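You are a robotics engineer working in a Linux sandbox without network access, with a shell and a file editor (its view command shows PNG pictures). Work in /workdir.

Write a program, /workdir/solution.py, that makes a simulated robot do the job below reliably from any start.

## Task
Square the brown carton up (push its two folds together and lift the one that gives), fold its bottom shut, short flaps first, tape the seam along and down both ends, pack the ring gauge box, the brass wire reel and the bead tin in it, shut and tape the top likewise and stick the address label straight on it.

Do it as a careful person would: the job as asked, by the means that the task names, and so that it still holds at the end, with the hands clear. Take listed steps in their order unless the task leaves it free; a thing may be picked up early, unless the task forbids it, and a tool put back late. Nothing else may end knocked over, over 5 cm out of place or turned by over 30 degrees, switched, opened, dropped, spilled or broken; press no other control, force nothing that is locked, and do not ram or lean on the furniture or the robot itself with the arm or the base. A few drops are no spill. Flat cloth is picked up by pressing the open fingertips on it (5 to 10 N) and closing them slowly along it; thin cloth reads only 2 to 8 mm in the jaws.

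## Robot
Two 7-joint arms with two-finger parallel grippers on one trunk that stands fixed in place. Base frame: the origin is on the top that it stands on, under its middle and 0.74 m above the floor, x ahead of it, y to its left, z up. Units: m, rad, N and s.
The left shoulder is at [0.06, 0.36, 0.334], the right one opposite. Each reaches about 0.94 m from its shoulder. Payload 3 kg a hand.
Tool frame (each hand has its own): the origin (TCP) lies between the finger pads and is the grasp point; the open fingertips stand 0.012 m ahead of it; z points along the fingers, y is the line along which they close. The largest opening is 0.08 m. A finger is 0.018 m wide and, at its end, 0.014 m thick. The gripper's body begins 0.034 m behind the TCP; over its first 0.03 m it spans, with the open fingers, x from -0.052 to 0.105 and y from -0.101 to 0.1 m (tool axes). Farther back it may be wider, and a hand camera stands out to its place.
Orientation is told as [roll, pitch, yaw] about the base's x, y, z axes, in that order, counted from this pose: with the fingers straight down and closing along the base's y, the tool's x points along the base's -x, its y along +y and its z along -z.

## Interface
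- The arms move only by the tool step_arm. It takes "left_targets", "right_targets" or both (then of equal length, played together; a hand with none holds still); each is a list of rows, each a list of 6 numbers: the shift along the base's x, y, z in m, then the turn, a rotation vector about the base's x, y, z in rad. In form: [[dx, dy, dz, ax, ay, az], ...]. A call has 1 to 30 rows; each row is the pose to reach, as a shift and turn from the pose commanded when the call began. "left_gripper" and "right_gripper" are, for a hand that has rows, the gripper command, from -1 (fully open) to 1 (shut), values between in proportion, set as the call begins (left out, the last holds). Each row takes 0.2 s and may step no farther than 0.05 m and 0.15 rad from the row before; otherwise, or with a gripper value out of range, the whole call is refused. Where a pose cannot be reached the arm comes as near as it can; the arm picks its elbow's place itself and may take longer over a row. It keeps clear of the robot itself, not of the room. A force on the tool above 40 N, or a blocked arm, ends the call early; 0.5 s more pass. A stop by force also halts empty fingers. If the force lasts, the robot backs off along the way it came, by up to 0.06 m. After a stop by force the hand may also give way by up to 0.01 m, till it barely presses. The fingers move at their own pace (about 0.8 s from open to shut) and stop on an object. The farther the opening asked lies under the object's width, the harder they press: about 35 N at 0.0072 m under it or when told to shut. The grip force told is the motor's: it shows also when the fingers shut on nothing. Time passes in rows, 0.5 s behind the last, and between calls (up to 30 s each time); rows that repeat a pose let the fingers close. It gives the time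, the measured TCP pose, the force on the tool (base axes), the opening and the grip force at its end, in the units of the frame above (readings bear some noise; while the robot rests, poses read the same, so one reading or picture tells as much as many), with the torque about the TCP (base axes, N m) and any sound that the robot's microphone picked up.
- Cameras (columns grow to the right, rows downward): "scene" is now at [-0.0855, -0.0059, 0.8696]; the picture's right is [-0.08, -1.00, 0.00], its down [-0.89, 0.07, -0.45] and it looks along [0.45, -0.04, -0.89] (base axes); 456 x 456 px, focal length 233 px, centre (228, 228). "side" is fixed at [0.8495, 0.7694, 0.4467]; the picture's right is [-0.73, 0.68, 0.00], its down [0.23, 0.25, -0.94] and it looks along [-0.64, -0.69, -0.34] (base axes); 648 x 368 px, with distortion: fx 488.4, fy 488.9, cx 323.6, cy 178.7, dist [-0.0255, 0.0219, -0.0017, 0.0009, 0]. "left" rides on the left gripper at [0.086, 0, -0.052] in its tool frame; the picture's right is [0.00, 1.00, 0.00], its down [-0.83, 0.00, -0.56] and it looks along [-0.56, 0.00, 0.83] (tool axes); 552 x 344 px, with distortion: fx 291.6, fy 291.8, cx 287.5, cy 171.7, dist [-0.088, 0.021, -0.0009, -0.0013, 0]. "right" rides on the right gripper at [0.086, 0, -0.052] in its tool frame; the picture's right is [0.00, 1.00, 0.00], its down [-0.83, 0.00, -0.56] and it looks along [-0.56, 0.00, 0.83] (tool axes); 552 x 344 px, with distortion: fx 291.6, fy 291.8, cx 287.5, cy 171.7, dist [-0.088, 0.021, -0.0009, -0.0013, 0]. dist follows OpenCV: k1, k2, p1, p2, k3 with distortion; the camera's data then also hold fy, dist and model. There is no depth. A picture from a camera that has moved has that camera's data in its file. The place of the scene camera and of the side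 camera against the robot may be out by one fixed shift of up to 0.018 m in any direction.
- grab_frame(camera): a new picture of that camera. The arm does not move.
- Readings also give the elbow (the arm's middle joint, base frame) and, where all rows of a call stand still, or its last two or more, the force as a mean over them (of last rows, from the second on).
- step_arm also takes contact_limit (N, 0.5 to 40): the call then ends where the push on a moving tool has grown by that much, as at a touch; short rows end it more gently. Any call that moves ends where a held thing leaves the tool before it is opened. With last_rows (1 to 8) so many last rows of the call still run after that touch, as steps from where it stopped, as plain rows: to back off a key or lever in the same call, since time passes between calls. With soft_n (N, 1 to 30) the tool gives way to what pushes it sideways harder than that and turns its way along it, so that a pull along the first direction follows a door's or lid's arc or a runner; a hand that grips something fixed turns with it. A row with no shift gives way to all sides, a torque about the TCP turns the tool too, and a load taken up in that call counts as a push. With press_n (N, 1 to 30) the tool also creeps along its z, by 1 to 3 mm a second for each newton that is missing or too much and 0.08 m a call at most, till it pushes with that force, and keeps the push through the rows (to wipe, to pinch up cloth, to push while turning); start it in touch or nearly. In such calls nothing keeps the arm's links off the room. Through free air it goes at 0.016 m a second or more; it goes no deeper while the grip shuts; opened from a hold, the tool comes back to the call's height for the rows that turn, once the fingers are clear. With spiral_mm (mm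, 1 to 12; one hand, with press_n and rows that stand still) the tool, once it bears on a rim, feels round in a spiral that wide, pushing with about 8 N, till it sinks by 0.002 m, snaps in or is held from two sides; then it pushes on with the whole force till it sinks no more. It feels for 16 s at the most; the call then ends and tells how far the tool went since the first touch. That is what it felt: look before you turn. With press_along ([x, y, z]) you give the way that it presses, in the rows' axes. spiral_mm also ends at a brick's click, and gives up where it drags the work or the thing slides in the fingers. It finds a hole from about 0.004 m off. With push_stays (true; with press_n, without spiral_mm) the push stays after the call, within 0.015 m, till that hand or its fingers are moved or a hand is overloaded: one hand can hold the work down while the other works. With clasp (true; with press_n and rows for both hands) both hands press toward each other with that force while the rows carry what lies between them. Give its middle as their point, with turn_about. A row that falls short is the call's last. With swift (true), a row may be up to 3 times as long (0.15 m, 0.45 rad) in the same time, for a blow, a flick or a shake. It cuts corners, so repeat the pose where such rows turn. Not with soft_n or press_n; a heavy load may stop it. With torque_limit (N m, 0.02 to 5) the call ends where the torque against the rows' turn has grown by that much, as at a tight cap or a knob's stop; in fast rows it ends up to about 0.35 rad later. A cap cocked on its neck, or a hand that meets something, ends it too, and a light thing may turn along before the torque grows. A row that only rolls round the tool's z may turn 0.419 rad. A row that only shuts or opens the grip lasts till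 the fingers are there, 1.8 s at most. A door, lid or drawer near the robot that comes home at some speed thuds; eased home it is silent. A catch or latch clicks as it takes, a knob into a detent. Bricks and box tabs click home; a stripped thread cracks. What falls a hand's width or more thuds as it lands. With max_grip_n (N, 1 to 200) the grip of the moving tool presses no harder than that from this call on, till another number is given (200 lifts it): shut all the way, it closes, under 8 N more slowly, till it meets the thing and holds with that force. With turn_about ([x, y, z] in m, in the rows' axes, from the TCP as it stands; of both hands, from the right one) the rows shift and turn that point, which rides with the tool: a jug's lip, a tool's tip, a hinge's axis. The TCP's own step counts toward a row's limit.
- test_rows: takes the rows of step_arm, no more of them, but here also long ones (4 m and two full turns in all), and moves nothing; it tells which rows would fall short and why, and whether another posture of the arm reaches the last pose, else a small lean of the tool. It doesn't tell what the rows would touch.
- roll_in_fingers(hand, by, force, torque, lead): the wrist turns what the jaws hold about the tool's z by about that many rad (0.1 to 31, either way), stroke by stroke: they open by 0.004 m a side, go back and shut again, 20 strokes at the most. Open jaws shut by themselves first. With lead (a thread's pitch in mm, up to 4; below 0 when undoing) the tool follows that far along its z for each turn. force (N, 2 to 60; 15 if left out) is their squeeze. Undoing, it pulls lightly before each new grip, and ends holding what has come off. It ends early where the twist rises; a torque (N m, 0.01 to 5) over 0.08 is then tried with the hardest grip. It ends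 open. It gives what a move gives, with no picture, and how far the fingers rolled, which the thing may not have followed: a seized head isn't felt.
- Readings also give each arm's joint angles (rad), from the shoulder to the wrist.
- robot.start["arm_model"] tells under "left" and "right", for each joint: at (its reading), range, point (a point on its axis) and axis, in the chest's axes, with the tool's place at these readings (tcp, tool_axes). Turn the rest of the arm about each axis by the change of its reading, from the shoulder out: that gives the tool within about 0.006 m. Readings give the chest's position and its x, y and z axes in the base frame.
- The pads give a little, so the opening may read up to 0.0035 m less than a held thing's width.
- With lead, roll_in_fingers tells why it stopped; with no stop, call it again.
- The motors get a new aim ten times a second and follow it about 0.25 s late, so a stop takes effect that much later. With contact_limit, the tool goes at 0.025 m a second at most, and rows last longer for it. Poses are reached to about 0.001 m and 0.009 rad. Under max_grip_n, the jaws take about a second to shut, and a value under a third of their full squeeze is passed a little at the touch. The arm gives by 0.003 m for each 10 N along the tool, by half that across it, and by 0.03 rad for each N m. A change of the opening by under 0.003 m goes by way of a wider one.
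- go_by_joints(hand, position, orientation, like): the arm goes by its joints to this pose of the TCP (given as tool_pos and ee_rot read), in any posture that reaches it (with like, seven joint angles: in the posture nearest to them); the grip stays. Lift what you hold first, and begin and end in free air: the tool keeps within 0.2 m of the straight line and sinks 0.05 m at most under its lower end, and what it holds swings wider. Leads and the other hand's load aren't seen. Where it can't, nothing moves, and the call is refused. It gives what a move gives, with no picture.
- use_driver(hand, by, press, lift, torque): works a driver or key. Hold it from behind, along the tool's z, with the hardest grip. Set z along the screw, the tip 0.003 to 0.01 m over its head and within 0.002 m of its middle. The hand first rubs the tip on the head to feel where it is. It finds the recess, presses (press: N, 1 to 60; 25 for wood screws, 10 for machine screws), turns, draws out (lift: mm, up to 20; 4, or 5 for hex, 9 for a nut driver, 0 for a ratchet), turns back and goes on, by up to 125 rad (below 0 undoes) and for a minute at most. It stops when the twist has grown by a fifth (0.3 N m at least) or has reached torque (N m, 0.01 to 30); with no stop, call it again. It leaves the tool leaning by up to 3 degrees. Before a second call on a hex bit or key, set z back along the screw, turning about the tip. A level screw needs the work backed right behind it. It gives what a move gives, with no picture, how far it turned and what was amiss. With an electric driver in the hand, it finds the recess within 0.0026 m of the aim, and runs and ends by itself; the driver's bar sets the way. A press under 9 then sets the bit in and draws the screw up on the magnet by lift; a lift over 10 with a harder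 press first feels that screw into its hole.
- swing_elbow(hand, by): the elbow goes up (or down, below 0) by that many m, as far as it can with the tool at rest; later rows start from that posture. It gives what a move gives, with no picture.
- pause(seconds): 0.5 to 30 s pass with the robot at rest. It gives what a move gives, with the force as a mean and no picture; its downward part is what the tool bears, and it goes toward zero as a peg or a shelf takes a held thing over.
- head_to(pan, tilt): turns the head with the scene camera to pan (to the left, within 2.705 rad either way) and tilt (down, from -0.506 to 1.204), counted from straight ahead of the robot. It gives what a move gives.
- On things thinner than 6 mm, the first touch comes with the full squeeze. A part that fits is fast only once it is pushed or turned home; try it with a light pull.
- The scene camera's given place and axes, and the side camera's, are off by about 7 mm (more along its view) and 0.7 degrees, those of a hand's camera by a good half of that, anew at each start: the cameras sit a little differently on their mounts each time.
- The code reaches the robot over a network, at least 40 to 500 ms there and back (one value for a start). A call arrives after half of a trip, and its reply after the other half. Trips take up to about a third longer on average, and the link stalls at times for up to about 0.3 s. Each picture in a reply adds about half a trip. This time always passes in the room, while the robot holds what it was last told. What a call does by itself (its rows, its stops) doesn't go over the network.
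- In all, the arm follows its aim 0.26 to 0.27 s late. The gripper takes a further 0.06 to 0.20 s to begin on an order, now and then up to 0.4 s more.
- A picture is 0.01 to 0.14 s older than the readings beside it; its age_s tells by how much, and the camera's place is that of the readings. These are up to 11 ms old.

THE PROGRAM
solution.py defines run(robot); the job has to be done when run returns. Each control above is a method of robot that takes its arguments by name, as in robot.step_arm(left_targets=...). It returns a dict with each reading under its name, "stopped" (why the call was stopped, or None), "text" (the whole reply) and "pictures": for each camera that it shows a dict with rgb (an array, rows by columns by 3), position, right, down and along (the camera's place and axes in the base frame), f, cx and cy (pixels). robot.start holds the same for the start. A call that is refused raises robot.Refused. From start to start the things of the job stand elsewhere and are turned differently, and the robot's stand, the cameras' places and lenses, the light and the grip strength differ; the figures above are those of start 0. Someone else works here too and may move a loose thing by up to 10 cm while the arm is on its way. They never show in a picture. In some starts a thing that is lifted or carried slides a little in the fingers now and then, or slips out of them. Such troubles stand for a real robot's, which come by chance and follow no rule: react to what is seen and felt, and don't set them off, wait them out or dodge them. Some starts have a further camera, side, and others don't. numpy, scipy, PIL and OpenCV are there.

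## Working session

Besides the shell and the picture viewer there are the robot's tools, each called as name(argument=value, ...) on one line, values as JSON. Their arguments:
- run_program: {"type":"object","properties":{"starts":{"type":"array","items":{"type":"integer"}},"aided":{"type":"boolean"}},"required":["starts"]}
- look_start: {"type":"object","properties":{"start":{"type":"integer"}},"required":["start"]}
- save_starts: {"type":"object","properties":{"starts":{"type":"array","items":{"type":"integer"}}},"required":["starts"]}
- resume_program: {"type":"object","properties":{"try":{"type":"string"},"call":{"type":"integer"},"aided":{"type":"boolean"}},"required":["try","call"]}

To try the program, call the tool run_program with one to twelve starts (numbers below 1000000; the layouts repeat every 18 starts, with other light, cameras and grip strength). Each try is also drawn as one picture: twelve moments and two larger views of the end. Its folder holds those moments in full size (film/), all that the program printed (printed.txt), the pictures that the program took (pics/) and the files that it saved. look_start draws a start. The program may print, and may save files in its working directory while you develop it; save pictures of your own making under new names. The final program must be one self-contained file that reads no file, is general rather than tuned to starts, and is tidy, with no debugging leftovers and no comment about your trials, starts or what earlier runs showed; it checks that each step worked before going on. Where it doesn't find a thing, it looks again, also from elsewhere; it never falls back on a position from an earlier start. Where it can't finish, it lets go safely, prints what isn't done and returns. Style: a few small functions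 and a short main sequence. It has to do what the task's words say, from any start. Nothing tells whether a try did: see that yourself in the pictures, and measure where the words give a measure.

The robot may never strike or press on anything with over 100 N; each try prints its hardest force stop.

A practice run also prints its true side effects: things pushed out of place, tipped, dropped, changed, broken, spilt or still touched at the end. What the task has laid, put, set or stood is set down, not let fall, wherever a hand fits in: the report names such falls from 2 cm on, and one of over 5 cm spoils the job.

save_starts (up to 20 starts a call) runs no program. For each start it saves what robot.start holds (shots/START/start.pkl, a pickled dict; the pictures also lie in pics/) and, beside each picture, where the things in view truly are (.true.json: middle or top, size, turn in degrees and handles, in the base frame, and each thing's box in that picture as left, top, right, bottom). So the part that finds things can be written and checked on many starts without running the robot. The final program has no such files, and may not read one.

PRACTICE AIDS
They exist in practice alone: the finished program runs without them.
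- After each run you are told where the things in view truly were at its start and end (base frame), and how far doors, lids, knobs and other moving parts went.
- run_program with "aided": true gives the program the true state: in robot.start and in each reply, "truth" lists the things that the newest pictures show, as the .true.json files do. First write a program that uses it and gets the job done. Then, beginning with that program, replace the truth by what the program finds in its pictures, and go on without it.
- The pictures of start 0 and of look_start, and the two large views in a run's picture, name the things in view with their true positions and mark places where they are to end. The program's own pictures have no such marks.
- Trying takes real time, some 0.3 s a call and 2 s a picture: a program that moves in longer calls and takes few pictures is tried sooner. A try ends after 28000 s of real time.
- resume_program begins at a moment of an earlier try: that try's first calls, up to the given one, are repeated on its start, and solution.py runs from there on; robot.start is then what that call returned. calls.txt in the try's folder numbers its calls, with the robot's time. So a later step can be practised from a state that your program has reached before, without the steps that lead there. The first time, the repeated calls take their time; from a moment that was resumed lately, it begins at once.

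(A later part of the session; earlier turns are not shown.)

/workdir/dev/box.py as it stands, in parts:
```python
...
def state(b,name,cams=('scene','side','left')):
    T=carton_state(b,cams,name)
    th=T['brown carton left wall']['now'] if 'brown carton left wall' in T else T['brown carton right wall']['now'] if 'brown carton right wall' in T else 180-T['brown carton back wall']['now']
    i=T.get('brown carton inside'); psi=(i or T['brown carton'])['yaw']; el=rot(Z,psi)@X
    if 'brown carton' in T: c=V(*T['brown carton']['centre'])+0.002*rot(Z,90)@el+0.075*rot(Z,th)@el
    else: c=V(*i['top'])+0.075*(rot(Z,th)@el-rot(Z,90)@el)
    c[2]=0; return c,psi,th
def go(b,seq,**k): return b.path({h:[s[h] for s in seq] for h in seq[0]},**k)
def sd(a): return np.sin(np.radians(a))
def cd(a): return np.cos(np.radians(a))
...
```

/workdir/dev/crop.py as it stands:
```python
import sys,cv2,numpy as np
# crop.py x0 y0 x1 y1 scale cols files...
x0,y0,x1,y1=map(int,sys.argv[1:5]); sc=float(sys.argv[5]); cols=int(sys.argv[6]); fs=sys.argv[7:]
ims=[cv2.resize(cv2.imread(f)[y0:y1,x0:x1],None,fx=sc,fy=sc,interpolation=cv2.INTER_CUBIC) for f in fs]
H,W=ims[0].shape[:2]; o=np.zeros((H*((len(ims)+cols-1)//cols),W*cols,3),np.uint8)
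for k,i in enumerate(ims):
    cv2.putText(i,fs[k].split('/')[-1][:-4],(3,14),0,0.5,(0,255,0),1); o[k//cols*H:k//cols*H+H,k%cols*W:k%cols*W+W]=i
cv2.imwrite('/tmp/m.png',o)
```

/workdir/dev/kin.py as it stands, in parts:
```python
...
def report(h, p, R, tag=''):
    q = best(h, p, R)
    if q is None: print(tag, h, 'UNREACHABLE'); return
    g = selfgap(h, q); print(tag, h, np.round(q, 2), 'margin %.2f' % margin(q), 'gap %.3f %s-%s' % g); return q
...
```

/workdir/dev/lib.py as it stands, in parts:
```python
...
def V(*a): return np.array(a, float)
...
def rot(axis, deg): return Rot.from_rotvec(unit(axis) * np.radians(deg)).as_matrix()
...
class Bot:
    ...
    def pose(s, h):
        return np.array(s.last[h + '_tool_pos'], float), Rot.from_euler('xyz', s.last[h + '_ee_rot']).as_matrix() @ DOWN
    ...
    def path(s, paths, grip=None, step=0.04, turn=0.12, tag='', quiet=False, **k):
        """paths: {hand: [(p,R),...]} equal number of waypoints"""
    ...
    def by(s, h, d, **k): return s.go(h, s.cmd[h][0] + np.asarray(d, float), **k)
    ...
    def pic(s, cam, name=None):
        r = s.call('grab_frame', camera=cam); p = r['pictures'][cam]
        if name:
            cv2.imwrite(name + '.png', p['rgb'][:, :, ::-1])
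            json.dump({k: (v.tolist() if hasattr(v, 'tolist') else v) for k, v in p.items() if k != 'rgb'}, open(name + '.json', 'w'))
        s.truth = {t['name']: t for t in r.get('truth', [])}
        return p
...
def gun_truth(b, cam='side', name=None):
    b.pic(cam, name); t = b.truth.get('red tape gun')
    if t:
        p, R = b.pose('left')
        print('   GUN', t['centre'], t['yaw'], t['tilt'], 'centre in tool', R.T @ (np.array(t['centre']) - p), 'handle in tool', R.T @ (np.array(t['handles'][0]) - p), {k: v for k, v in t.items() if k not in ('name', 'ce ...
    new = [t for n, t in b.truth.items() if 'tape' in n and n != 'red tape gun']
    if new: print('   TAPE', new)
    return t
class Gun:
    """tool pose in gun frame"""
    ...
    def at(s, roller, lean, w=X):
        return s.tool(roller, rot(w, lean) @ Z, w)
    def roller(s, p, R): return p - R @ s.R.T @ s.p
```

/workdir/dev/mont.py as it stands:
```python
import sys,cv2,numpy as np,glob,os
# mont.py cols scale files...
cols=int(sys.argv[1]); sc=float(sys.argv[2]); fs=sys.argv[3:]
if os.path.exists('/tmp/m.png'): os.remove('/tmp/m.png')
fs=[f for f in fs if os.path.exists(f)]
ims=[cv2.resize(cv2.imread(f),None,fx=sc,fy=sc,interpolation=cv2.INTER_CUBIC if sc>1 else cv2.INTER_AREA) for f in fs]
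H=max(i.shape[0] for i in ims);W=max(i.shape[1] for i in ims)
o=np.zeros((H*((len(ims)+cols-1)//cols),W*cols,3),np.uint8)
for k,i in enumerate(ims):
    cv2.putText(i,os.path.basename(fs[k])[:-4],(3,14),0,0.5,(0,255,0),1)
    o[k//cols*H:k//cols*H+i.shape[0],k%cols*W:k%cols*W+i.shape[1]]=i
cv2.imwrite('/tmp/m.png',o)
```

```bash
cd /workdir; cat dev/lib.py; cat dev/box.py
```

```text
import numpy as np, cv2, json
from scipy.spatial.transform import Rotation as Rot
np.set_printoptions(precision=4, suppress=True, linewidth=200)
DOWN = np.diag([-1.0, 1.0, -1.0])
X, Y, Z = np.eye(3)
def V(*a): return np.array(a, float)
def unit(v):
    v = np.asarray(v, float); return v / np.linalg.norm(v)
def rot(axis, deg): return Rot.from_rotvec(unit(axis) * np.radians(deg)).as_matrix()
def rotvec(R): return Rot.from_matrix(R).as_rotvec()
def frame(z, x=None, y=None):
    z = unit(z)
    if x is not None:
        x = unit(np.asarray(x, float) - z * np.dot(x, z)); y = np.cross(z, x)
    else:
        y = unit(np.asarray(y, float) - z * np.dot(y, z)); x = np.cross(y, z)
    return np.column_stack([x, y, z])
class Bot:
    def __init__(s, robot):
        s.r = robot; s.last = robot.start; s.cmd = {}; s.n = 0
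        for h in ('left', 'right'): s.sync(h)
    def pose(s, h):
        return np.array(s.last[h + '_tool_pos'], float), Rot.from_euler('xyz', s.last[h + '_ee_rot']).as_matrix() @ DOWN
    def sync(s, h): s.cmd[h] = s.pose(h)
    def force(s, h): return np.array(s.last[h + '_contact_force'])
    def call(s, name, **k):
        r = getattr(s.r, name)(**k); s.n += 1
        if 'left_tool_pos' in r:
            s.last = r
            with open('q.log', 'a') as f: f.write(json.dumps([s.n, name, r['left_joint angles'], r['right_joint angles']]) + '\n')
        return r
    def show(s, h, tag=''):
        L = s.last; f = lambda k, n: np.round(L[h + k], n).tolist()
        why = (L['stopped'] or '').split(';')[0].replace('the force on the tool ', '').replace(' (the readings are from after the stop)', '')[:90]
        print(f"[{s.n}] {tag} {h[0].upper()} p={f('_tool_pos', 4)} r={f('_ee_rot', 2)} F={f('_contact_force', 1)} T={f('_torque', 2)} o={L[h+'_opening']} q={f('_joint angles', 1)}".replace(', ', ' '), why, s.extra(L))
    def extra(s, L):
        return ' '.join(l[:200] for l in L['text'].split('\n') if not l.startswith(('left_', 'right_', 'time', 'chest', 'head pan', 'left joints allow', 'right joints allow', 'stops so far', 'stopped')))
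    def path(s, paths, grip=None, step=0.04, turn=0.12, tag='', quiet=False, **k):
        """paths: {hand: [(p,R),...]} equal number of waypoints"""
        hs = list(paths); rows = {h: [] for h in hs}
        cur = {h: s.cmd[h] for h in hs}
        for i in range(len(paths[hs[0]])):
            nxt = {h: tuple(c if a is None else np.asarray(a, float) for a, c in zip(paths[h][i], cur[h])) for h in hs}
            n = max(1, int(np.ceil(max(max(np.linalg.norm(nxt[h][0] - cur[h][0]) / step, np.linalg.norm(rotvec(nxt[h][1] @ cur[h][1].T)) / turn) for h in hs) - 1e-6)))
            for h in hs:
                w = rotvec(nxt[h][1] @ cur[h][1].T)
                rows[h] += [(cur[h][0] + (nxt[h][0] - cur[h][0]) * j / n, Rot.from_rotvec(w * j / n).as_matrix() @ cur[h][1]) for j in range(1, n + 1)]
            cur = nxt
        N = len(rows[hs[0]]); i = 0
        while i < N:
            j = min(N, i + 30)
            for h in hs:
                for m in range(i, j):
                    if np.linalg.norm(rotvec(rows[h][m][1] @ s.cmd[h][1].T)) > 2.9: j = m; break
            a = dict(k)
            for h in hs:
                p0, R0 = s.cmd[h]
                a[h + '_targets'] = [[*map(float, p - p0), *map(float, rotvec(R @ R0.T))] for p, R in rows[h][i:j]]
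                if grip and h in grip: a[h + '_gripper'] = float(np.clip(1 - grip[h] / 0.04, -1, 1))
            r = s.call('step_arm', **a)
            bad = bool(r['stopped'])
            for h in hs:
                s.cmd[h] = rows[h][j - 1]
                if bad or 'press_n' in k or 'soft_n' in k or np.linalg.norm(s.pose(h)[0] - s.cmd[h][0]) > 0.012: s.sync(h)
            if bad: break
            i = j
        if not quiet or bad:
            for h in hs: s.show(h, tag)
        return not bad
    def go(s, h, p=None, R=None, grip=None, **k):
        return s.path({h: [(p, R)]}, None if grip is None else {h: grip}, **k)
    def by(s, h, d, **k): return s.go(h, s.cmd[h][0] + np.asarray(d, float), **k)
    def joints(s, h, p, R, like=None, tag=''):
        k = {} if like is None else {'like': [float(v) for v in like]}
        s.call('go_by_joints', hand=h, position=[float(v) for v in p], orientation=[float(v) for v in Rot.from_matrix(R @ DOWN).as_euler('xyz')], **k)
        s.sync(h); s.show(h, 'joints ' + tag)
    def pic(s, cam, name=None):
        r = s.call('grab_frame', camera=cam); p = r['pictures'][cam]
        if name:
            cv2.imwrite(name + '.png', p['rgb'][:, :, ::-1])
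            json.dump({k: (v.tolist() if hasattr(v, 'tolist') else v) for k, v in p.items() if k != 'rgb'}, open(name + '.json', 'w'))
        s.truth = {t['name']: t for t in r.get('truth', [])}
        return p
CAM_P = V(0.086, 0, -0.052); CAM_R = np.column_stack([V(0, 1, 0), V(-0.827, 0, -0.562), V(-0.562, 0, 0.827)])
def view(target, along, dist, down):
    """tool pose whose camera looks at target along 'along', picture's down near 'down'"""
    Rc = frame(along, y=down); R = Rc @ CAM_R.T
    U, _, Vt = np.linalg.svd(R); R = U @ Vt
    return np.asarray(target) - unit(along) * dist - R @ CAM_P, R
def carton_state(b, cams=('scene',), name=None):
    T = {}
    for c in cams:
        b.pic(c, name and f'{name}_{c}'); T.update(b.truth)
    s = ' '.join(f"{n[13:].replace(' flap','').replace('bottom','b').replace('top','t').replace(' ','_')}={t['now']:.0f}" for n, t in sorted(T.items()) if 'now' in t)
    c = T.get('brown carton'); i = T.get('brown carton inside')
    print('   CARTON', name, s.replace('_wall','').replace('_',''), c and (c['centre'], c['yaw'], c['tilt']), i and (i['top'], i['yaw']))
    return T
ROLLER = V(-0.142, 0.0455, 0); 
def gun_tool(roller, u, w, grip_u=0.06, sx=-1):
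    """tool pose for gun whose roller centre is at 'roller', axes u (to handle), w (up when lying); tool x = sx*u"""
    u = unit(u); w = unit(w); G = np.column_stack([u, np.cross(w, u), w])
    return np.asarray(roller) + G @ (V(grip_u, 0.017, 0) - ROLLER), frame(-w, x=sx * u)
def gun_truth(b, cam='side', name=None):
    b.pic(cam, name); t = b.truth.get('red tape gun')
    if t:
        p, R = b.pose('left')
        print('   GUN', t['centre'], t['yaw'], t['tilt'], 'centre in tool', R.T @ (np.array(t['centre']) - p), 'handle in tool', R.T @ (np.array(t['handles'][0]) - p), {k: v for k, v in t.items() if k not in ('name', 'centre', 'yaw', 'tilt', 'handles', 'size', 'foot_top_z')})
    new = [t for n, t in b.truth.items() if 'tape' in n and n != 'red tape gun']
    if new: print('   TAPE', new)
    return t
class Gun:
    """tool pose in gun frame"""
    def __init__(s, grip_u=0.06, tilt=15): s.p = V(grip_u, 0.017, 0) - ROLLER; s.R = rot(Y, tilt) @ DOWN
    def tool(s, roller, u, w):
        u = unit(u); w = unit(w); G = np.column_stack([u, np.cross(w, u), w]); return np.asarray(roller) + G @ s.p, G @ s.R
    def at(s, roller, lean, w=X):
        return s.tool(roller, rot(w, lean) @ Z, w)
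    def roller(s, p, R): return p - R @ s.R.T @ s.p
from lib import *
def poses(c,psi,th,o=0.03,be=6,z=0.0):
    el=rot(Z,psi)@X; es=rot(Z,th)@el; out={}
    for h,s in (('left',1),('right',-1)):
        n=s*np.cross(es,Z); up=np.cos(np.radians(be))*Z+np.sin(np.radians(be))*n
        out[h]=(c+s*(0.105*el-o*es)+0.002*n+V(0,0,0.173+z)+0.063*up, frame(-up,x=es))
    return out
def state(b,name,cams=('scene','side','left')):
    T=carton_state(b,cams,name)
    th=T['brown carton left wall']['now'] if 'brown carton left wall' in T else T['brown carton right wall']['now'] if 'brown carton right wall' in T else 180-T['brown carton back wall']['now']
    i=T.get('brown carton inside'); psi=(i or T['brown carton'])['yaw']; el=rot(Z,psi)@X
    if 'brown carton' in T: c=V(*T['brown carton']['centre'])+0.002*rot(Z,90)@el+0.075*rot(Z,th)@el
    else: c=V(*i['top'])+0.075*(rot(Z,th)@el-rot(Z,90)@el)
    c[2]=0; return c,psi,th
def go(b,seq,**k): return b.path({h:[s[h] for s in seq] for h in seq[0]},**k)
def sd(a): return np.sin(np.radians(a))
def cd(a): return np.cos(np.radians(a))
def touch(point,normal,R,opening=0.0):
    """TCP for which the fingertip block touches the plane (point, outward normal) at 'point'"""
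    n=R.T@normal; w=np.clip(-n*6,-1,1)
    return point-R@V(0.009*w[0],(0.014+opening/2)*w[1],0.012)
def edge(c,G,s,ph,rim,lean,R0=None,bite=0.0025,out=0.0,up=0.0,y=0.0):
    """fingertip ends on the free edge of long flap s (+1 front, -1 back) folded by ph"""
    R=G@rot(Y,s*lean)@(frame(-Z,x=s*X) if R0 is None else R0); n=s*G@X; H=c+0.075*n+V(0,0,rim)+y*G@Y
    d=cd(ph)*Z-sd(ph)*n; m=cd(ph)*n+sd(ph)*Z; o=n-R[:,2]*(n@R[:,2])
    e=H+(0.075-np.interp(ph,[15,45],[bite,0]))*d+0.004*m
    return e+np.interp(ph,[30,80],[0.002,0.008])*unit(o)-0.012*R[:,2]+out*n+up*Z+Z*np.interp(ph,[75,90],[0,0.016*sd(lean)]),R
```

```bash
cd /workdir; cat runs/020_start7/printed.txt | cut -c1-400; tail -20 runs/020_start7/calls.txt | cut -c1-300; ls runs/020_start7 runs/020_start7/film; cat dev/kin.py
```

```text
   CARTON None backb=44 backt=2 back=90 frontb=41 frontt=0 leftb=86 leftt=-1 left=90 rightb=86 right=90 ([0.385, 0.008, 0.127], 86.0, 90) None
[0.3082 0.0136 0.    ] 86.0
[10]  R p=[0.3049 -0.0261 0.1992] r=[0.0 -0.0 1.49] F=[-1.8 -1.2 11.4] T=[-0.02 0.13 -0.01] o=0.0444 q=[-0.0 -0.3 1.0 2.6 0.4 0.7 -0.9]  
[11]  R p=[0.3049 -0.0261 0.1969] r=[0.01 -0.0 1.5] F=[-0.8 -3.4 16.8] T=[-0.02 0.39 0.02] o=0.0445 q=[-0.1 -0.3 1.0 2.6 0.4 0.7 -0.9]  
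   CARTON None backb=78 backt=0 back=90 frontb=86 leftb=89 leftt=-1 left=90 rightb=89 right=90 ([0.408, 0.008, 0.126], 87.0, 90) ([0.332, 0.012, 0.171], 87.0)
Traceback (most recent call last):
  File "solution.py", line 17, in run
    b.go('left',*at(0.2,0.13,0)); b.go('left',*at(0.135,0.12,-20)); gun_truth(b,name='a')
    ~~~~^^^^^^^^^^^^^^^^^^^^^^^^
  File "/workdir/dev/lib.py", line 71, in go
    return s.path({h: [(p, R)]}, None if grip is None else {h: grip}, **k)
           ~~~~~~^^^^^^^^^^^^^^^^^^^^^^^^^^^^^^^^^^^^^^^^^^^^^^^^^^^^^^^^^
  File "/workdir/dev/lib.py", line 60, in path
    r = s.call('step_arm', **a)
  File "/workdir/dev/lib.py", line 27, in call
    r = getattr(s.r, name)(**k); s.n += 1
Refused: row 1 steps farther than a row can; nothing moved
171 306.3 s grab_frame
172 308.8 s step_arm
173 309.1 s grab_frame
174 309.7 s grab_frame
175 310.2 s grab_frame
176 310.7 s grab_frame
177 311.2 s grab_frame
178 311.8 s grab_frame
179 318.0 s step_arm
180 319.5 s step_arm
181 322.1 s step_arm
182 324.3 s step_arm
183 327.9 s step_arm
184 329.0 s step_arm
185 331.4 s step_arm
186 333.6 s step_arm
187 334.0 s grab_frame
188 334.5 s grab_frame
189 334.9 s grab_frame
190 343.1 s step_arm
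runs/020_start7:
calls.txt
film
film.png
pics
printed.txt
q.log
solution.py

runs/020_start7/film:
00_310s.png
01_310s.png
02_311s.png
03_311s.png
04_311s.png
05_328s.png
06_328s.png
07_334s.png
08_334s.png
09_334s.png
10_344s.png
11_344s.png
"""Own kinematic + capsule model of the (mirror symmetric) two-arm robot. Everything is computed for the RIGHT arm; left by mirroring."""
import numpy as np
from lib import *
LO = np.array([-2.862, -1.728, -2.862, 0.105, -2.862, -0.576, -3.648]); HI = np.array([2.862, 1.728, 2.862, 3.037, 2.862, 3.124, 2.077])
M = np.diag([1., -1., 1.])
def Rz(a): c, s = np.cos(a), np.sin(a); return np.array([[c, -s, 0], [s, c, 0], [0, 0, 1]])
def Ry(a): c, s = np.cos(a), np.sin(a); return np.array([[c, 0, s], [0, 1, 0], [-s, 0, c]])
def chain(q):
    S = V(0.06, -0.36, 0.334)
    R1 = Rz(q[0]); R2 = R1 @ Ry(q[1]); R3 = R2 @ Rz(q[2]); E = S + R3 @ V(0.0825, 0, 0.316)
    R4 = R3 @ Ry(q[3]); W = E + R4 @ V(-0.0825, 0, 0.384); R5 = R4 @ Rz(q[4]); R6 = R5 @ Ry(q[5])
    F = W + R6 @ V(-0.088, 0, 0); R7 = R6 @ Rz(q[6]); T = F + R7 @ V(0, 0, 0.207)
    pts = [S, S, S, E, W, W, F]; ax = [Z, R1[:, 1], R2[:, 2], R3[:, 1], R4[:, 2], R5[:, 1], R6[:, 2]]
    return T, R7, np.array(pts), np.array(ax), (R1, R2, R3, R4, R5, R6, R7)
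def mir(h, p, R): return (p, R) if h == 'right' else (M @ p, M @ R @ M)
def fk(h, q):
    T, R, *_ = chain(q); return mir(h, T, R)
def jac(q):
    T, R, P, A, _ = chain(q); return T, R, np.vstack([np.cross(A, T - P).T, A.T])
def swivel_ik(h, p, R, n=72):
    """all analytic solutions over q7 samples"""
    p, R = mir(h, np.asarray(p, float), R); out = []; S = V(0.06, -0.36, 0.334)
    a, b = np.hypot(.0825, .316), np.hypot(.0825, .384); off = np.arctan2(.0825, .316) + np.arctan2(.0825, .384)
    for q7 in np.linspace(LO[6], HI[6], n):
        R6 = R @ Rz(-q7); W = p - 0.207 * R[:, 2] + 0.088 * R6[:, 0]; d = np.linalg.norm(W - S)
        c = (d * d - a * a - b * b) / (2 * a * b)
        if abs(c) > 1: continue
        q4 = np.arccos(c) + off
        if q4 > HI[3]: continue
        w4 = Ry(-q4) @ V(.0825, 0, .316) + V(-.0825, 0, .384); w6 = R6.T @ (W - S)
        # Rz(-q5) w4 = Ry(q6) w6
        s5 = -w6[1] / w4[0]
        if abs(s5) > 1: continue
        for q5 in (np.arcsin(s5), np.pi - np.arcsin(s5)):
            q5 = (q5 + np.pi) % (2 * np.pi) - np.pi
            w5 = Rz(-q5) @ w4; q6 = np.arctan2(w5[0], w5[2]) - np.arctan2(w6[0], w6[2]); q6 = (q6 + 1) % (2 * np.pi) - 1
            R3 = R6 @ Ry(-q6) @ Rz(-q5) @ Ry(-q4)
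            for sg in (1, -1):
                q2 = sg * np.arccos(np.clip(R3[2, 2], -1, 1)); q1 = np.arctan2(sg * R3[1, 2], sg * R3[0, 2]); q3 = np.arctan2(sg * R3[2, 1], -sg * R3[2, 0])
                q = np.array([q1, q2, q3, q4, q5, q6, q7])
                if (q >= LO).all() and (q <= HI).all(): out.append(q)
    return out
def caps(h, q, opening=0.08):
    T, R, P, A, (R1, R2, R3, R4, R5, R6, R7) = chain(q); S, E, W, F = P[0], P[3], P[4], P[6]
    c = {'base': (V(.06, -.36, .0), V(.06, -.36, .10), .095), 'l1': (V(.06, -.36, .14), S, .065), 'l2': (S - .06 * A[1], S + .06 * A[1], .062),
         'l3': (S + .07 * A[2], S + .24 * A[2], .062), 'l4': (E - .06 * A[3], E + .06 * A[3], .06), 'l5': (W - .31 * A[4], W - .21 * A[4], .06),
         'l5b': (W - .2 * A[4] - .08 * A[5], W - .08 * A[5], .04), 'l6': (W - .07 * A[5], W + .01 * A[5], .055), 'l7': (F - .04 * A[6], F + .08 * A[6], .048),
         'l7b': (F + .082 * A[6], F + .082 * A[6] + .06 * R7[:, 0], .03),
         'hand': (T + R @ V(0, -.075, -.065), T + R @ V(0, .075, -.065), .032), 'cam': (T + R @ V(.03, 0, -.085), T + R @ V(.09, 0, -.055), .018),
         'box': (T + R @ V(-.04, 0, -.085), T + R @ V(-.04, 0, -.055), .018)}
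    for s in (1, -1): c[f'f{s}'] = (T + R @ V(0, s * (opening / 2 + .007), .004), T + R @ V(0, s * (opening / 2 + .013), -.034), .008)
    if h == 'left': c = {k: (M @ a, M @ b, r) for k, (a, b, r) in c.items()}
    return c
def segdist(a, b, c, d):
    u, v, w = b - a, d - c, a - c; A, B, C, D, E = u @ u, u @ v, v @ v, u @ w, v @ w; den = A * C - B * B
    s = min(1, max(0, (B * E - C * D) / den)) if den > 1e-12 else 0
    t = min(1, max(0, (B * s + E) / C)); s = min(1, max(0, (B * t - D) / A))
    return np.linalg.norm(w + s * u - t * v)
POLE = {'pole': (V(0, 0, 0), V(-0.09, 0, 0.85), .025), 'plate': (V(-.06, 0, .085), V(.06, 0, .085), .035), 'foot': (V(0, 0, 0), V(0, 0, .03), .05)}
def gap(c1, c2):
    return min(((segdist(a, b, c, d) - r - s, k, l) for k, (a, b, r) in c1.items() for l, (c, d, s) in c2.items()))
def selfgap(h, q):
    c = caps(h, q); far = {k: c[k] for k in ('l5b', 'l6', 'l7', 'l7b', 'hand', 'cam', 'box', 'f1', 'f-1')}
    g = gap(far, {**{k: c[k] for k in ('base', 'l1', 'l2')}, **POLE})
    g = min(g, gap({k: c[k] for k in ('hand', 'cam', 'box')}, {k: c[k] for k in ('l5b', 'l5')}))
    t = min((min(a[2], b[2]) - r, k, 'table') for k, (a, b, r) in c.items() if k in ('l4', 'l5', 'l5b', 'l6', 'l7', 'l7b') )
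    return min(g, t)
def margin(q): return np.min(np.minimum(q - LO, HI - q))
def best(h, p, R, n=72):
    s = [(min(margin(q), 0.4) + 5 * min(selfgap(h, q)[0], 0.04) - 0.03 * (abs(q[0]) + abs(q[2]) + abs(q[4])), q) for q in swivel_ik(h, p, R, n) if abs(q[2]) < 2.0 and abs(q[0]) < 2.2]
    return max(s, key=lambda t: t[0])[1] if s else None
def report(h, p, R, tag=''):
    q = best(h, p, R)
    if q is None: print(tag, h, 'UNREACHABLE'); return
    g = selfgap(h, q); print(tag, h, np.round(q, 2), 'margin %.2f' % margin(q), 'gap %.3f %s-%s' % g); return q
if __name__ == '__main__':
    print(fk('right', [0.012, 0.349, -0.012, 1.84, 0.005, 0.953, -0.003])); print(fk('left', [-0.178, -0.482, -1.316, 2.801, -0.452, 0.986, -2.581]))
    print(fk('right', [0.38, -0.337, 0.792, 2.8, 1.428, 0.421, 1.473]), selfgap('right',[0.38, -0.337, 0.792, 2.8, 1.428, 0.421, 1.473]))
    for z in (0.2, 0.1, 0.015):
      for t in (0, 30, 60):
        for sx in (1, -1):
            report('left', V(.254, .40, z), frame(rot(X, -t) @ -Z, x=sx * Y), f'z={z} tilt={t} sx={sx}')
```

```bash
cd /workdir; export PYTHONPATH=$PYTHONPATH:/workdir/dev; tail -12 runs/020_start7/q.log; cat > /tmp/a.py <<'E'
from kin import *
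g=Gun(0.06,15)
c=V(0.33,0.012,0)
for y,z,l in [(0.2,0.13,0),(0.135,0.12,-20),(0.11,0.19,-10),(0,0.193,15),(-0.1,0.19,30),(-0.12,0.12,60)]:
    p,R=g.at(c+V(0,y,z),l,X); report('left',p,R,f'{y} {z} {l} {p}')
E
python /tmp/a.py; python dev/mont.py 2 1 runs/020_start7/film/09_334s.png runs/020_start7/film/11_344s.png
```

```text
[4, "step_arm", [0.778, -0.476, -1.124, 2.436, -0.548, 1.21, -0.316], [0.056, -0.536, 0.841, 2.538, 0.463, 1.033, -0.923]]
[5, "step_arm", [0.747, -0.337, -1.244, 2.363, -0.463, 1.19, -0.202], [0.056, -0.536, 0.841, 2.538, 0.463, 1.033, -0.923]]
[6, "step_arm", [1.293, -0.398, -2.241, 2.773, -1.035, 0.581, 0.22], [0.058, -0.536, 0.841, 2.538, 0.463, 1.031, -0.923]]
[7, "step_arm", [1.293, -0.398, -2.243, 2.773, -1.04, 0.581, 0.225], [0.056, -0.536, 0.841, 2.538, 0.463, 1.033, -0.923]]
[8, "step_arm", [0.81, -0.199, -0.972, 2.241, -0.159, 1.276, 0.106], [0.056, -0.536, 0.841, 2.538, 0.463, 1.033, -0.923]]
[9, "step_arm", [0.813, -0.188, -0.977, 2.234, -0.148, 1.283, 0.098], [0.014, -0.468, 0.923, 2.587, 0.475, 0.911, -0.92]]
[10, "step_arm", [0.813, -0.187, -0.977, 2.234, -0.148, 1.283, 0.098], [-0.047, -0.319, 1.028, 2.642, 0.429, 0.716, -0.871]]
[11, "step_arm", [0.813, -0.187, -0.977, 2.234, -0.148, 1.283, 0.098], [-0.052, -0.307, 1.03, 2.642, 0.426, 0.71, -0.871]]
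[15, "step_arm", [-1.492, -1.019, 1.557, 2.082, 0.232, 2.335, 2.059], [-0.068, -0.288, 1.049, 2.648, 0.41, 0.682, -0.857]]
0.2 0.13 0 [0.33   0.2405 0.332 ] left [ 0.12  0.08  0.1   2.16  0.26  2.18 -2.92] margin 0.73 gap 0.086 hand-l5b
0.135 0.12 -20 [0.33   0.2429 0.3001] left [-0.12  0.12  0.31  2.21  0.3   2.1  -3.24] margin 0.40 gap 0.092 box-l5b
0.11 0.19 -10 [0.33   0.1851 0.384 ] left [-0.23  0.05  0.52  2.08  0.43  2.26 -2.92] margin 0.73 gap 0.083 hand-l5b
0 0.193 15 [ 0.33   -0.0128  0.3955] left [ 0.24  0.36  0.45  1.7   0.65  2.18 -2.12] margin 0.94 gap 0.064 hand-l5b
-0.1 0.19 30 [ 0.33   -0.1643  0.3792] left [ 0.12  1.28  1.43  1.18  0.07  1.98 -1.15] margin 0.45 gap 0.094 cam-l5b
-0.12 0.12 60 [ 0.33   -0.2687  0.2457] left UNREACHABLE
```

View /tmp/m.png

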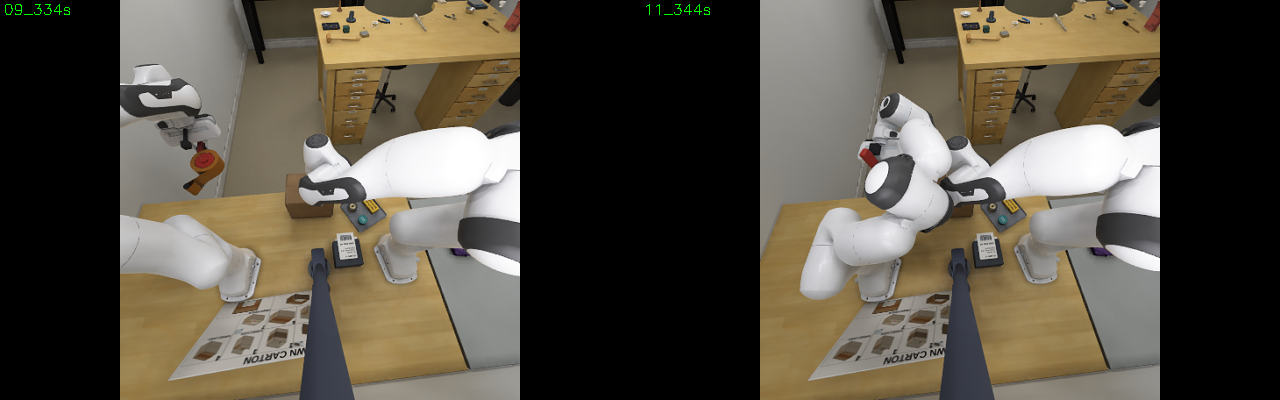

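```bash
cd /workdir
cat > solution.py <<'E'
import sys; sys.path.insert(0,'/workdir/dev')
from box import *
def run(robot):
    b=Bot(robot); rim=0.177; g=Gun(0.06,15)
    c,psi,th=state(b,None); G=rot(Z,psi-90+(th-90)/2); print(c,psi)
    at=lambda y,z,lean: g.at(c+G@V(0,y,z),lean,G@X)
    p,R=b.cmd['left']; P=V(0.5,0.45,0.36)
    b.path({'left':[(P,rot(Z,-90)@R),(P,rot(Z,-180)@R),(V(0.4,0.35,0.36),at(0,0,0)[1]),at(0.17,0.13,-20),at(0.135,0.12,-20)]}); gun_truth(b,name='a')
    rl=lambda: print('   roller',G.T@(g.roller(*b.pose('left'))-c))
    b.go('left',*at(0.11,0.12,-20),step=0.002,contact_limit=4); rl()
    y=(G.T@(g.roller(*b.pose('left'))-c))[1]
    gun_truth(b,name='b'); b.pic('scene','b_scene')
    b.go('left',*at(y,0.15,-20),step=0.005); rl(); gun_truth(b,name='c')
    b.go('left',*at(y,0.175,-20),step=0.005); rl(); gun_truth(b,name='d'); b.pic('scene','d_scene')
    state(b,None)
E
```

```text
(no output)
```

resume_program(try="020_start7", call=189, aided=true)

```text
start 7: the program ran to its end; ended at 359 s after 17 calls; force stops 0; side effects: kit carton back bottom is still touched; kit carton front bottom is still touched; kit gun is still touched; picture: runs/021_start7/film.png
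truly, at the start (base frame, m): brown carton middle [0.254, 0.135, 0.002], turned 90.0 degrees; ring gauge box middle [0.279, -0.278, 0.019], turned -148.0 degrees; brown carton inside top [0.299, 0.135, 0.079], turned 90.0 degrees; brass wire reel middle [0.27, -0.184, 0.017], turned -148.0 degrees; bead tin middle [0.197, -0.229, 0.018], turned -148.0 degrees; address label middle [0.08, -0.13, 0.075], turned 90.0 degrees; brown carton front bottom flap middle [0.343, 0.135, 0.002], turned to 0.0 degrees (shut 90.0, open 0.0); brown carton left bottom flap middle [0.339, 0.105, 0.008], turned to 0.0 degrees (shut 90.0, open 0.0); brown carton back bottom flap middle [0.343, 0.285, 0.011], turned to 0.0 degrees (shut 90.0, open 0.0); brown carton left wall middle [0.254, 0.105, 0.008], turned to 2.0 degrees (shut 90.0, open 0.0)
truly, at the end (base frame, m): brown carton middle [0.407, 0.008, 0.126], turned 87.0 degrees; ring gauge box middle [0.285, -0.296, 0.019], turned -154.0 degrees; brown carton inside top [0.331, 0.012, 0.171], turned 87.0 degrees; brass wire reel middle [0.285, -0.201, 0.017], turned -154.0 degrees; bead tin middle [0.209, -0.239, 0.018], turned -154.0 degrees; address label middle [0.08, -0.13, 0.075], turned 90.0 degrees; brown carton left bottom flap middle [0.327, -0.056, 0.173], turned to 90.0 degrees (shut 90.0, open 0.0); brown carton back bottom flap middle [0.292, 0.014, 0.177], turned to 90.3 degrees (shut 90.0, open 0.0); brown carton front bottom flap middle [0.369, 0.01, 0.177], turned to 90.3 degrees (shut 90.0, open 0.0); red tape gun middle [0.343, 0.228, 0.292], turned -97.0 degrees; brown carton back wall middle [0.254, 0.016, 0.126], turned to 90.3 degrees (shut 90.0, open 0.0); brown carton left wall middle [0.325,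 -0.095, 0.126], turned to 89.7 degrees (shut 90.0, open 0.0); brown carton right bottom flap middle [0.334, 0.081, 0.173], turned to 90.0 degrees (shut 90.0, open 0.0); brown carton right wall middle [0.336, 0.119, 0.126], turned to 89.7 degrees (shut 90.0, open 0.0); brown carton left top flap middle [0.325, -0.095, 0.041], turned to -0.9 degrees (shut 90.0, open 0.0); brown carton back top flap middle [0.254, 0.016, 0.038], turned to 0.9 degrees (shut 90.0, open 0.0)
truly, parts that move: brown carton front bottom flap turns from 90 (shut) to 0 (open) degrees: 0 at the start, 0 to 90.3 on the way, 90.3 at the end; brown carton left bottom flap turns from 90 (shut) to 0 (open) degrees: 0 at the start, 0 to 90 on the way, 90 at the end; brown carton back bottom flap turns from 90 (shut) to 0 (open) degrees: 0 at the start, 0 to 90.3 on the way, 90.3 at the end; brown carton left wall turns from 90 (shut) to 0 (open) degrees: 2 at the start, 2 to 89.8 on the way, 89.7 at the end; brown carton right bottom flap turns from 90 (shut) to 0 (open) degrees: 86.5 at the start, 86.5 to 90 on the way, 90 at the end; brown carton back wall turns from 90 (shut) to 0 (open) degrees: 90.2 at the start, 90.2 to 90.3 on the way, 90.3 at the end; brown carton right wall turns from 90 (shut) to 0 (open) degrees: 89.8 at the start, 89.7 to 89.8 on the way, 89.7 at the end; brown carton front top flap turns from 90 (shut) to 0 (open) degrees: 0.4 at the start, 0.4 to 7.4 on the way, 7.4 at the end
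   CARTON None backb=78 backt=0 back=90 frontb=86 frontt=7 leftb=89 leftt=-1 left=90 rightb=89 right=90 ([0.408, 0.008, 0.126], 87.0, 90) ([0.332, 0.012, 0.171], 87.0)
[0.3311 0.0124 0.    ] 87.0
[5]  L p=[0.3436 0.2432 0.3005] r=[0.92 -1.14 2.21] F=[1.3 -0.4 -4.4] T=[0.0 -0.07 0.0] o=0.0219 q=[2.0 -0.8 -1.7 2.2 0.0 2.0 -2.7]  
   GUN [0.343, 0.239, 0.238] -96.0 91 centre in tool [ 0.058  -0.0169  0.0164] handle in tool [-0.0316  0.0002 -0.0107] {}
[7]  L p=[0.3425 0.2282 0.3011] r=[0.92 -1.15 2.21] F=[0.0 0.8 -4.6] T=[0.36 -0.04 0.02] o=0.0219 q=[2.0 -0.8 -1.7 2.2 0.0 2.0 -2.6] stopped in row 10 (left hand): changed by as much as was asked 
   roller [-0.      0.1238  0.1191]
   GUN [0.342, 0.225, 0.238] -98.0 91 centre in tool [ 0.0586 -0.0173  0.0162] handle in tool [-0.0311 -0.0004 -0.0104] {}
[10]  L p=[0.3436 0.2323 0.3289] r=[0.96 -1.13 2.18] F=[0.5 3.3 -4.2] T=[0.52 -0.04 -0.01] o=0.0219 q=[2.0 -0.8 -1.6 2.2 0.1 2.1 -2.6]  
   roller [0.001  0.1237 0.1492]
   GUN [0.343, 0.228, 0.267] -98.0 91 centre in tool [ 0.0574 -0.0173  0.0159] handle in tool [-0.0313  0.0006 -0.0104] {}
[12]  L p=[0.3437 0.2319 0.3544] r=[0.95 -1.13 2.18] F=[-0.2 3.6 -3.2] T=[0.5 -0.05 0.06] o=0.0219 q=[2.0 -0.8 -1.6 2.1 0.1 2.1 -2.6]  
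   roller [0.0013 0.1233 0.1747]
   GUN [0.343, 0.228, 0.292] -97.0 91 centre in tool [ 0.0577 -0.0179  0.0162] handle in tool [-0.0319  0.0004 -0.0104] {}
   CARTON None backb=90 backt=1 back=90 frontb=90 leftb=90 leftt=-1 left=90 rightb=90 right=90 ([0.407, 0.008, 0.126], 87.0, 90) ([0.331, 0.012, 0.171], 87.0)
```

```bash
cd /workdir; ls runs/021_start7/pics; python dev/mont.py 2 1 runs/021_start7/b.png runs/021_start7/d.png runs/021_start7/b_scene.png runs/021_start7/d_scene.png
```

```text
230_left.json
230_left.png
231_scene.json
231_scene.png
232_side.json
232_side.png
233_left.json
233_left.png
236_side.json
236_side.png
238_side.json
238_side.png
239_scene.json
239_scene.png
241_side.json
241_side.png
243_side.json
243_side.png
244_scene.json
244_scene.png
245_scene.json
245_scene.png
246_side.json
246_side.png
247_left.json
247_left.png
```

View /tmp/m.png

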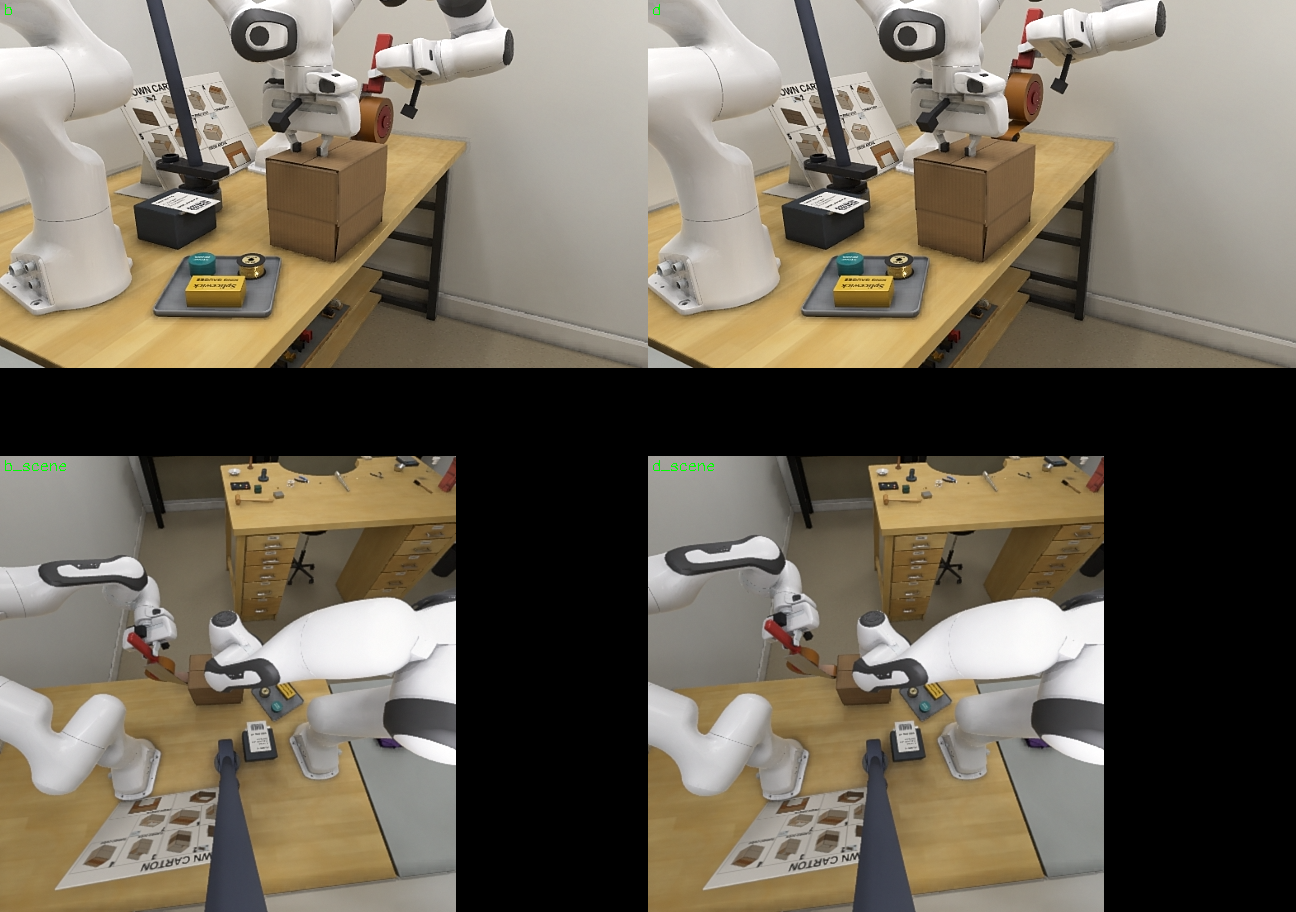

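```bash
cd /workdir; r=runs/021_start7; python dev/crop.py 240 60 440 270 3 3 $r/pics/232_side.png $r/a.png $r/b.png $r/c.png $r/d.png $r/pics/246_side.png; cat $r/calls.txt | tail -19
```

```text
188 334.5 s grab_frame
189 334.9 s grab_frame
190 335.4 s grab_frame
191 336.0 s grab_frame
192 336.5 s grab_frame
193 342.5 s step_arm
194 347.5 s step_arm
195 347.9 s grab_frame
196 351.0 s step_arm
197 351.3 s grab_frame
198 351.9 s grab_frame
199 354.1 s step_arm
200 354.4 s grab_frame
201 356.5 s step_arm
202 356.8 s grab_frame
203 357.3 s grab_frame
204 357.8 s grab_frame
205 358.3 s grab_frame
206 358.8 s grab_frame
```

View /tmp/m.png

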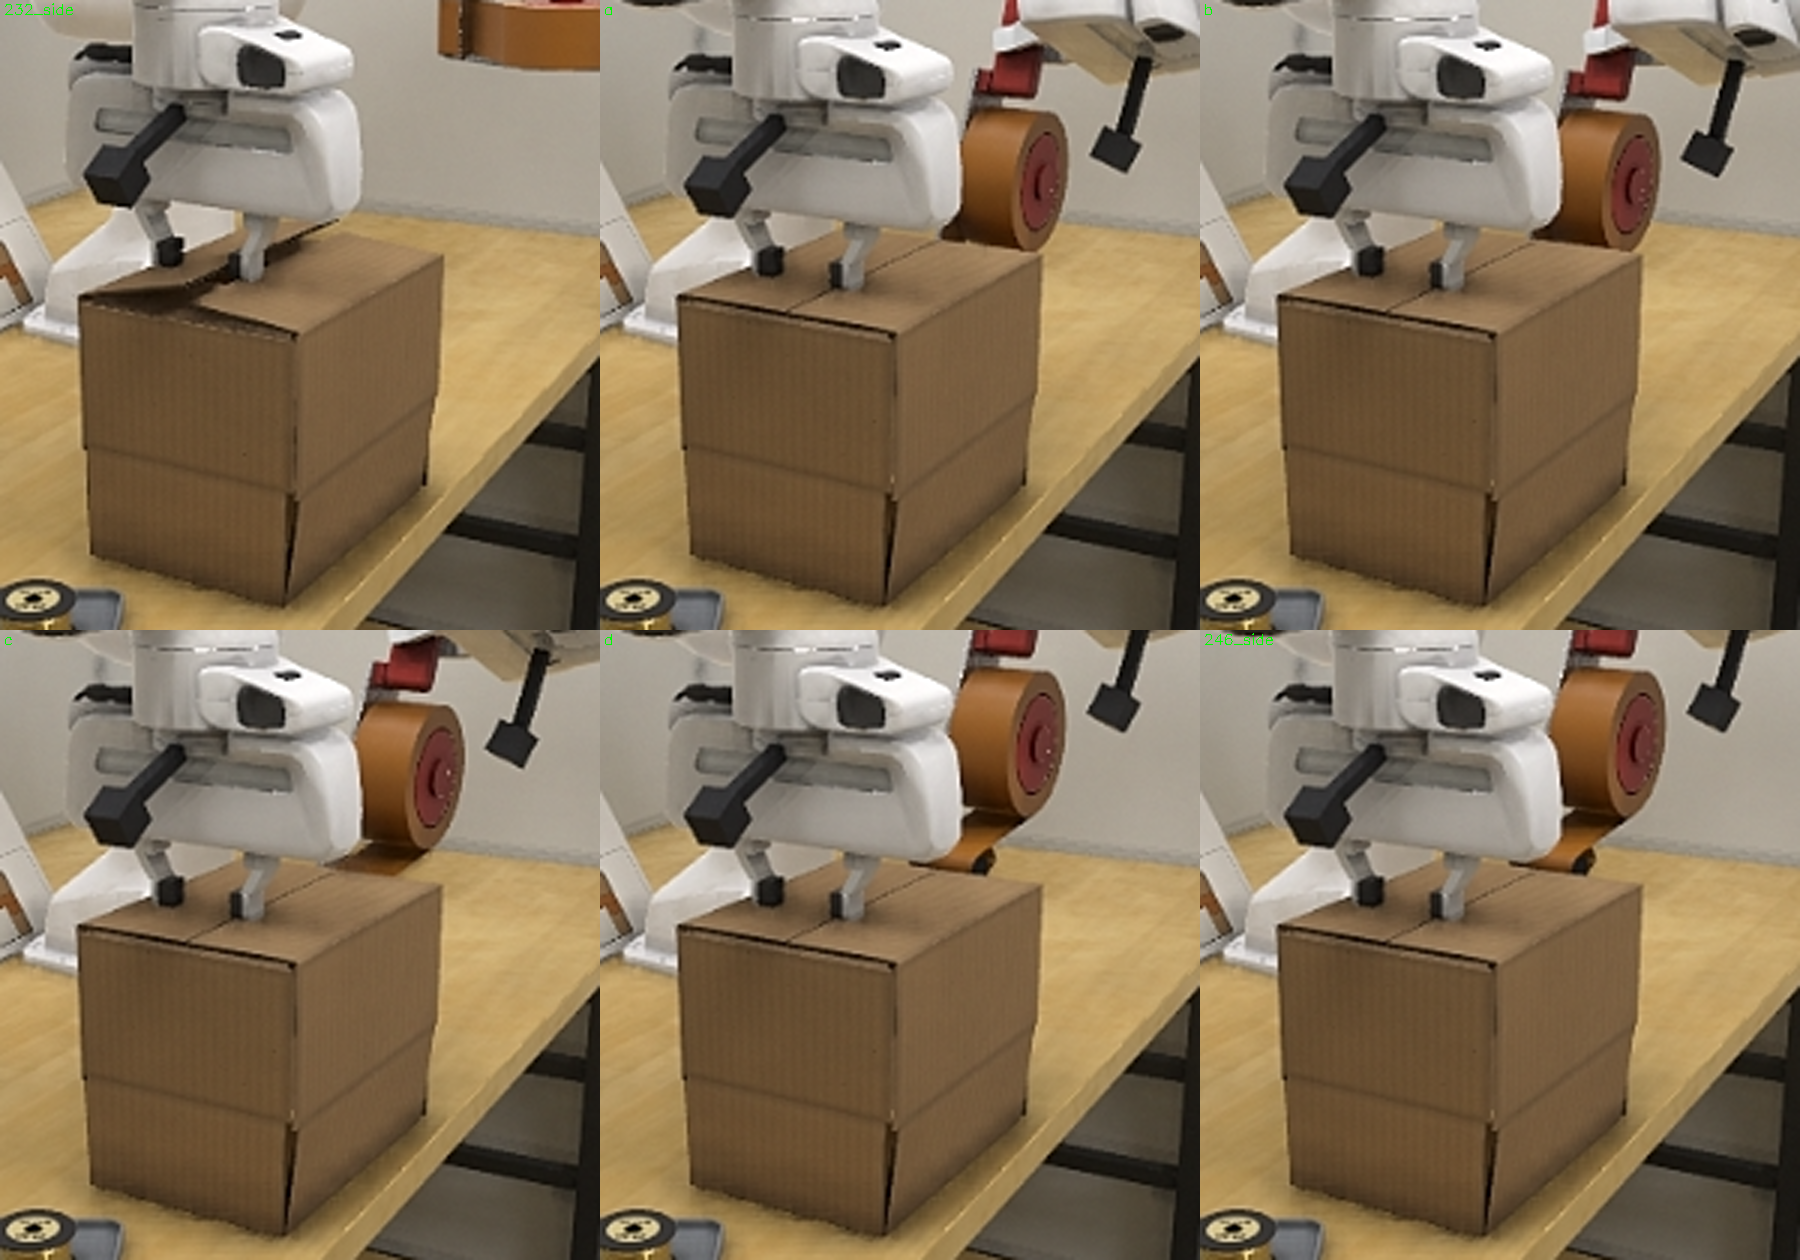

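```bash
cd /workdir; cat > solution.py <<'E'
import sys; sys.path.insert(0,'/workdir/dev')
from box import *
def run(robot):
    b=Bot(robot); rim=0.177; g=Gun(0.06,15)
    c=V(0.3311,0.0124,0); G=rot(Z,-3)
    rl=lambda: print('   roller',G.T@(g.roller(*b.pose('left'))-c))
    p,R=b.cmd['left']; r0=G.T@(g.roller(p,R)-c)
    at=lambda y,z: (p+G@V(0,y-r0[1],z-r0[2]),R)
    b.path({'left':[at(0.1115+0.012*cd(a)+0.004*sd(a),0.181+0.011*sd(a)) for a in (0,20,40,60,75,90)]},step=0.004); rl(); gun_truth(b,name='a')
    b.path({'left':[at(0.09,0.192)]},step=0.004,press_n=8,press_along=[0,0,-1]); rl(); gun_truth(b,name='b')
    b.by('left',G@V(0,-0.045,0),step=0.005,press_n=8,press_along=[0,0,-1]); rl(); gun_truth(b,name='c'); b.pic('scene','c_scene')
    print(b.last['text'])
E
```

```text
(no output)
```

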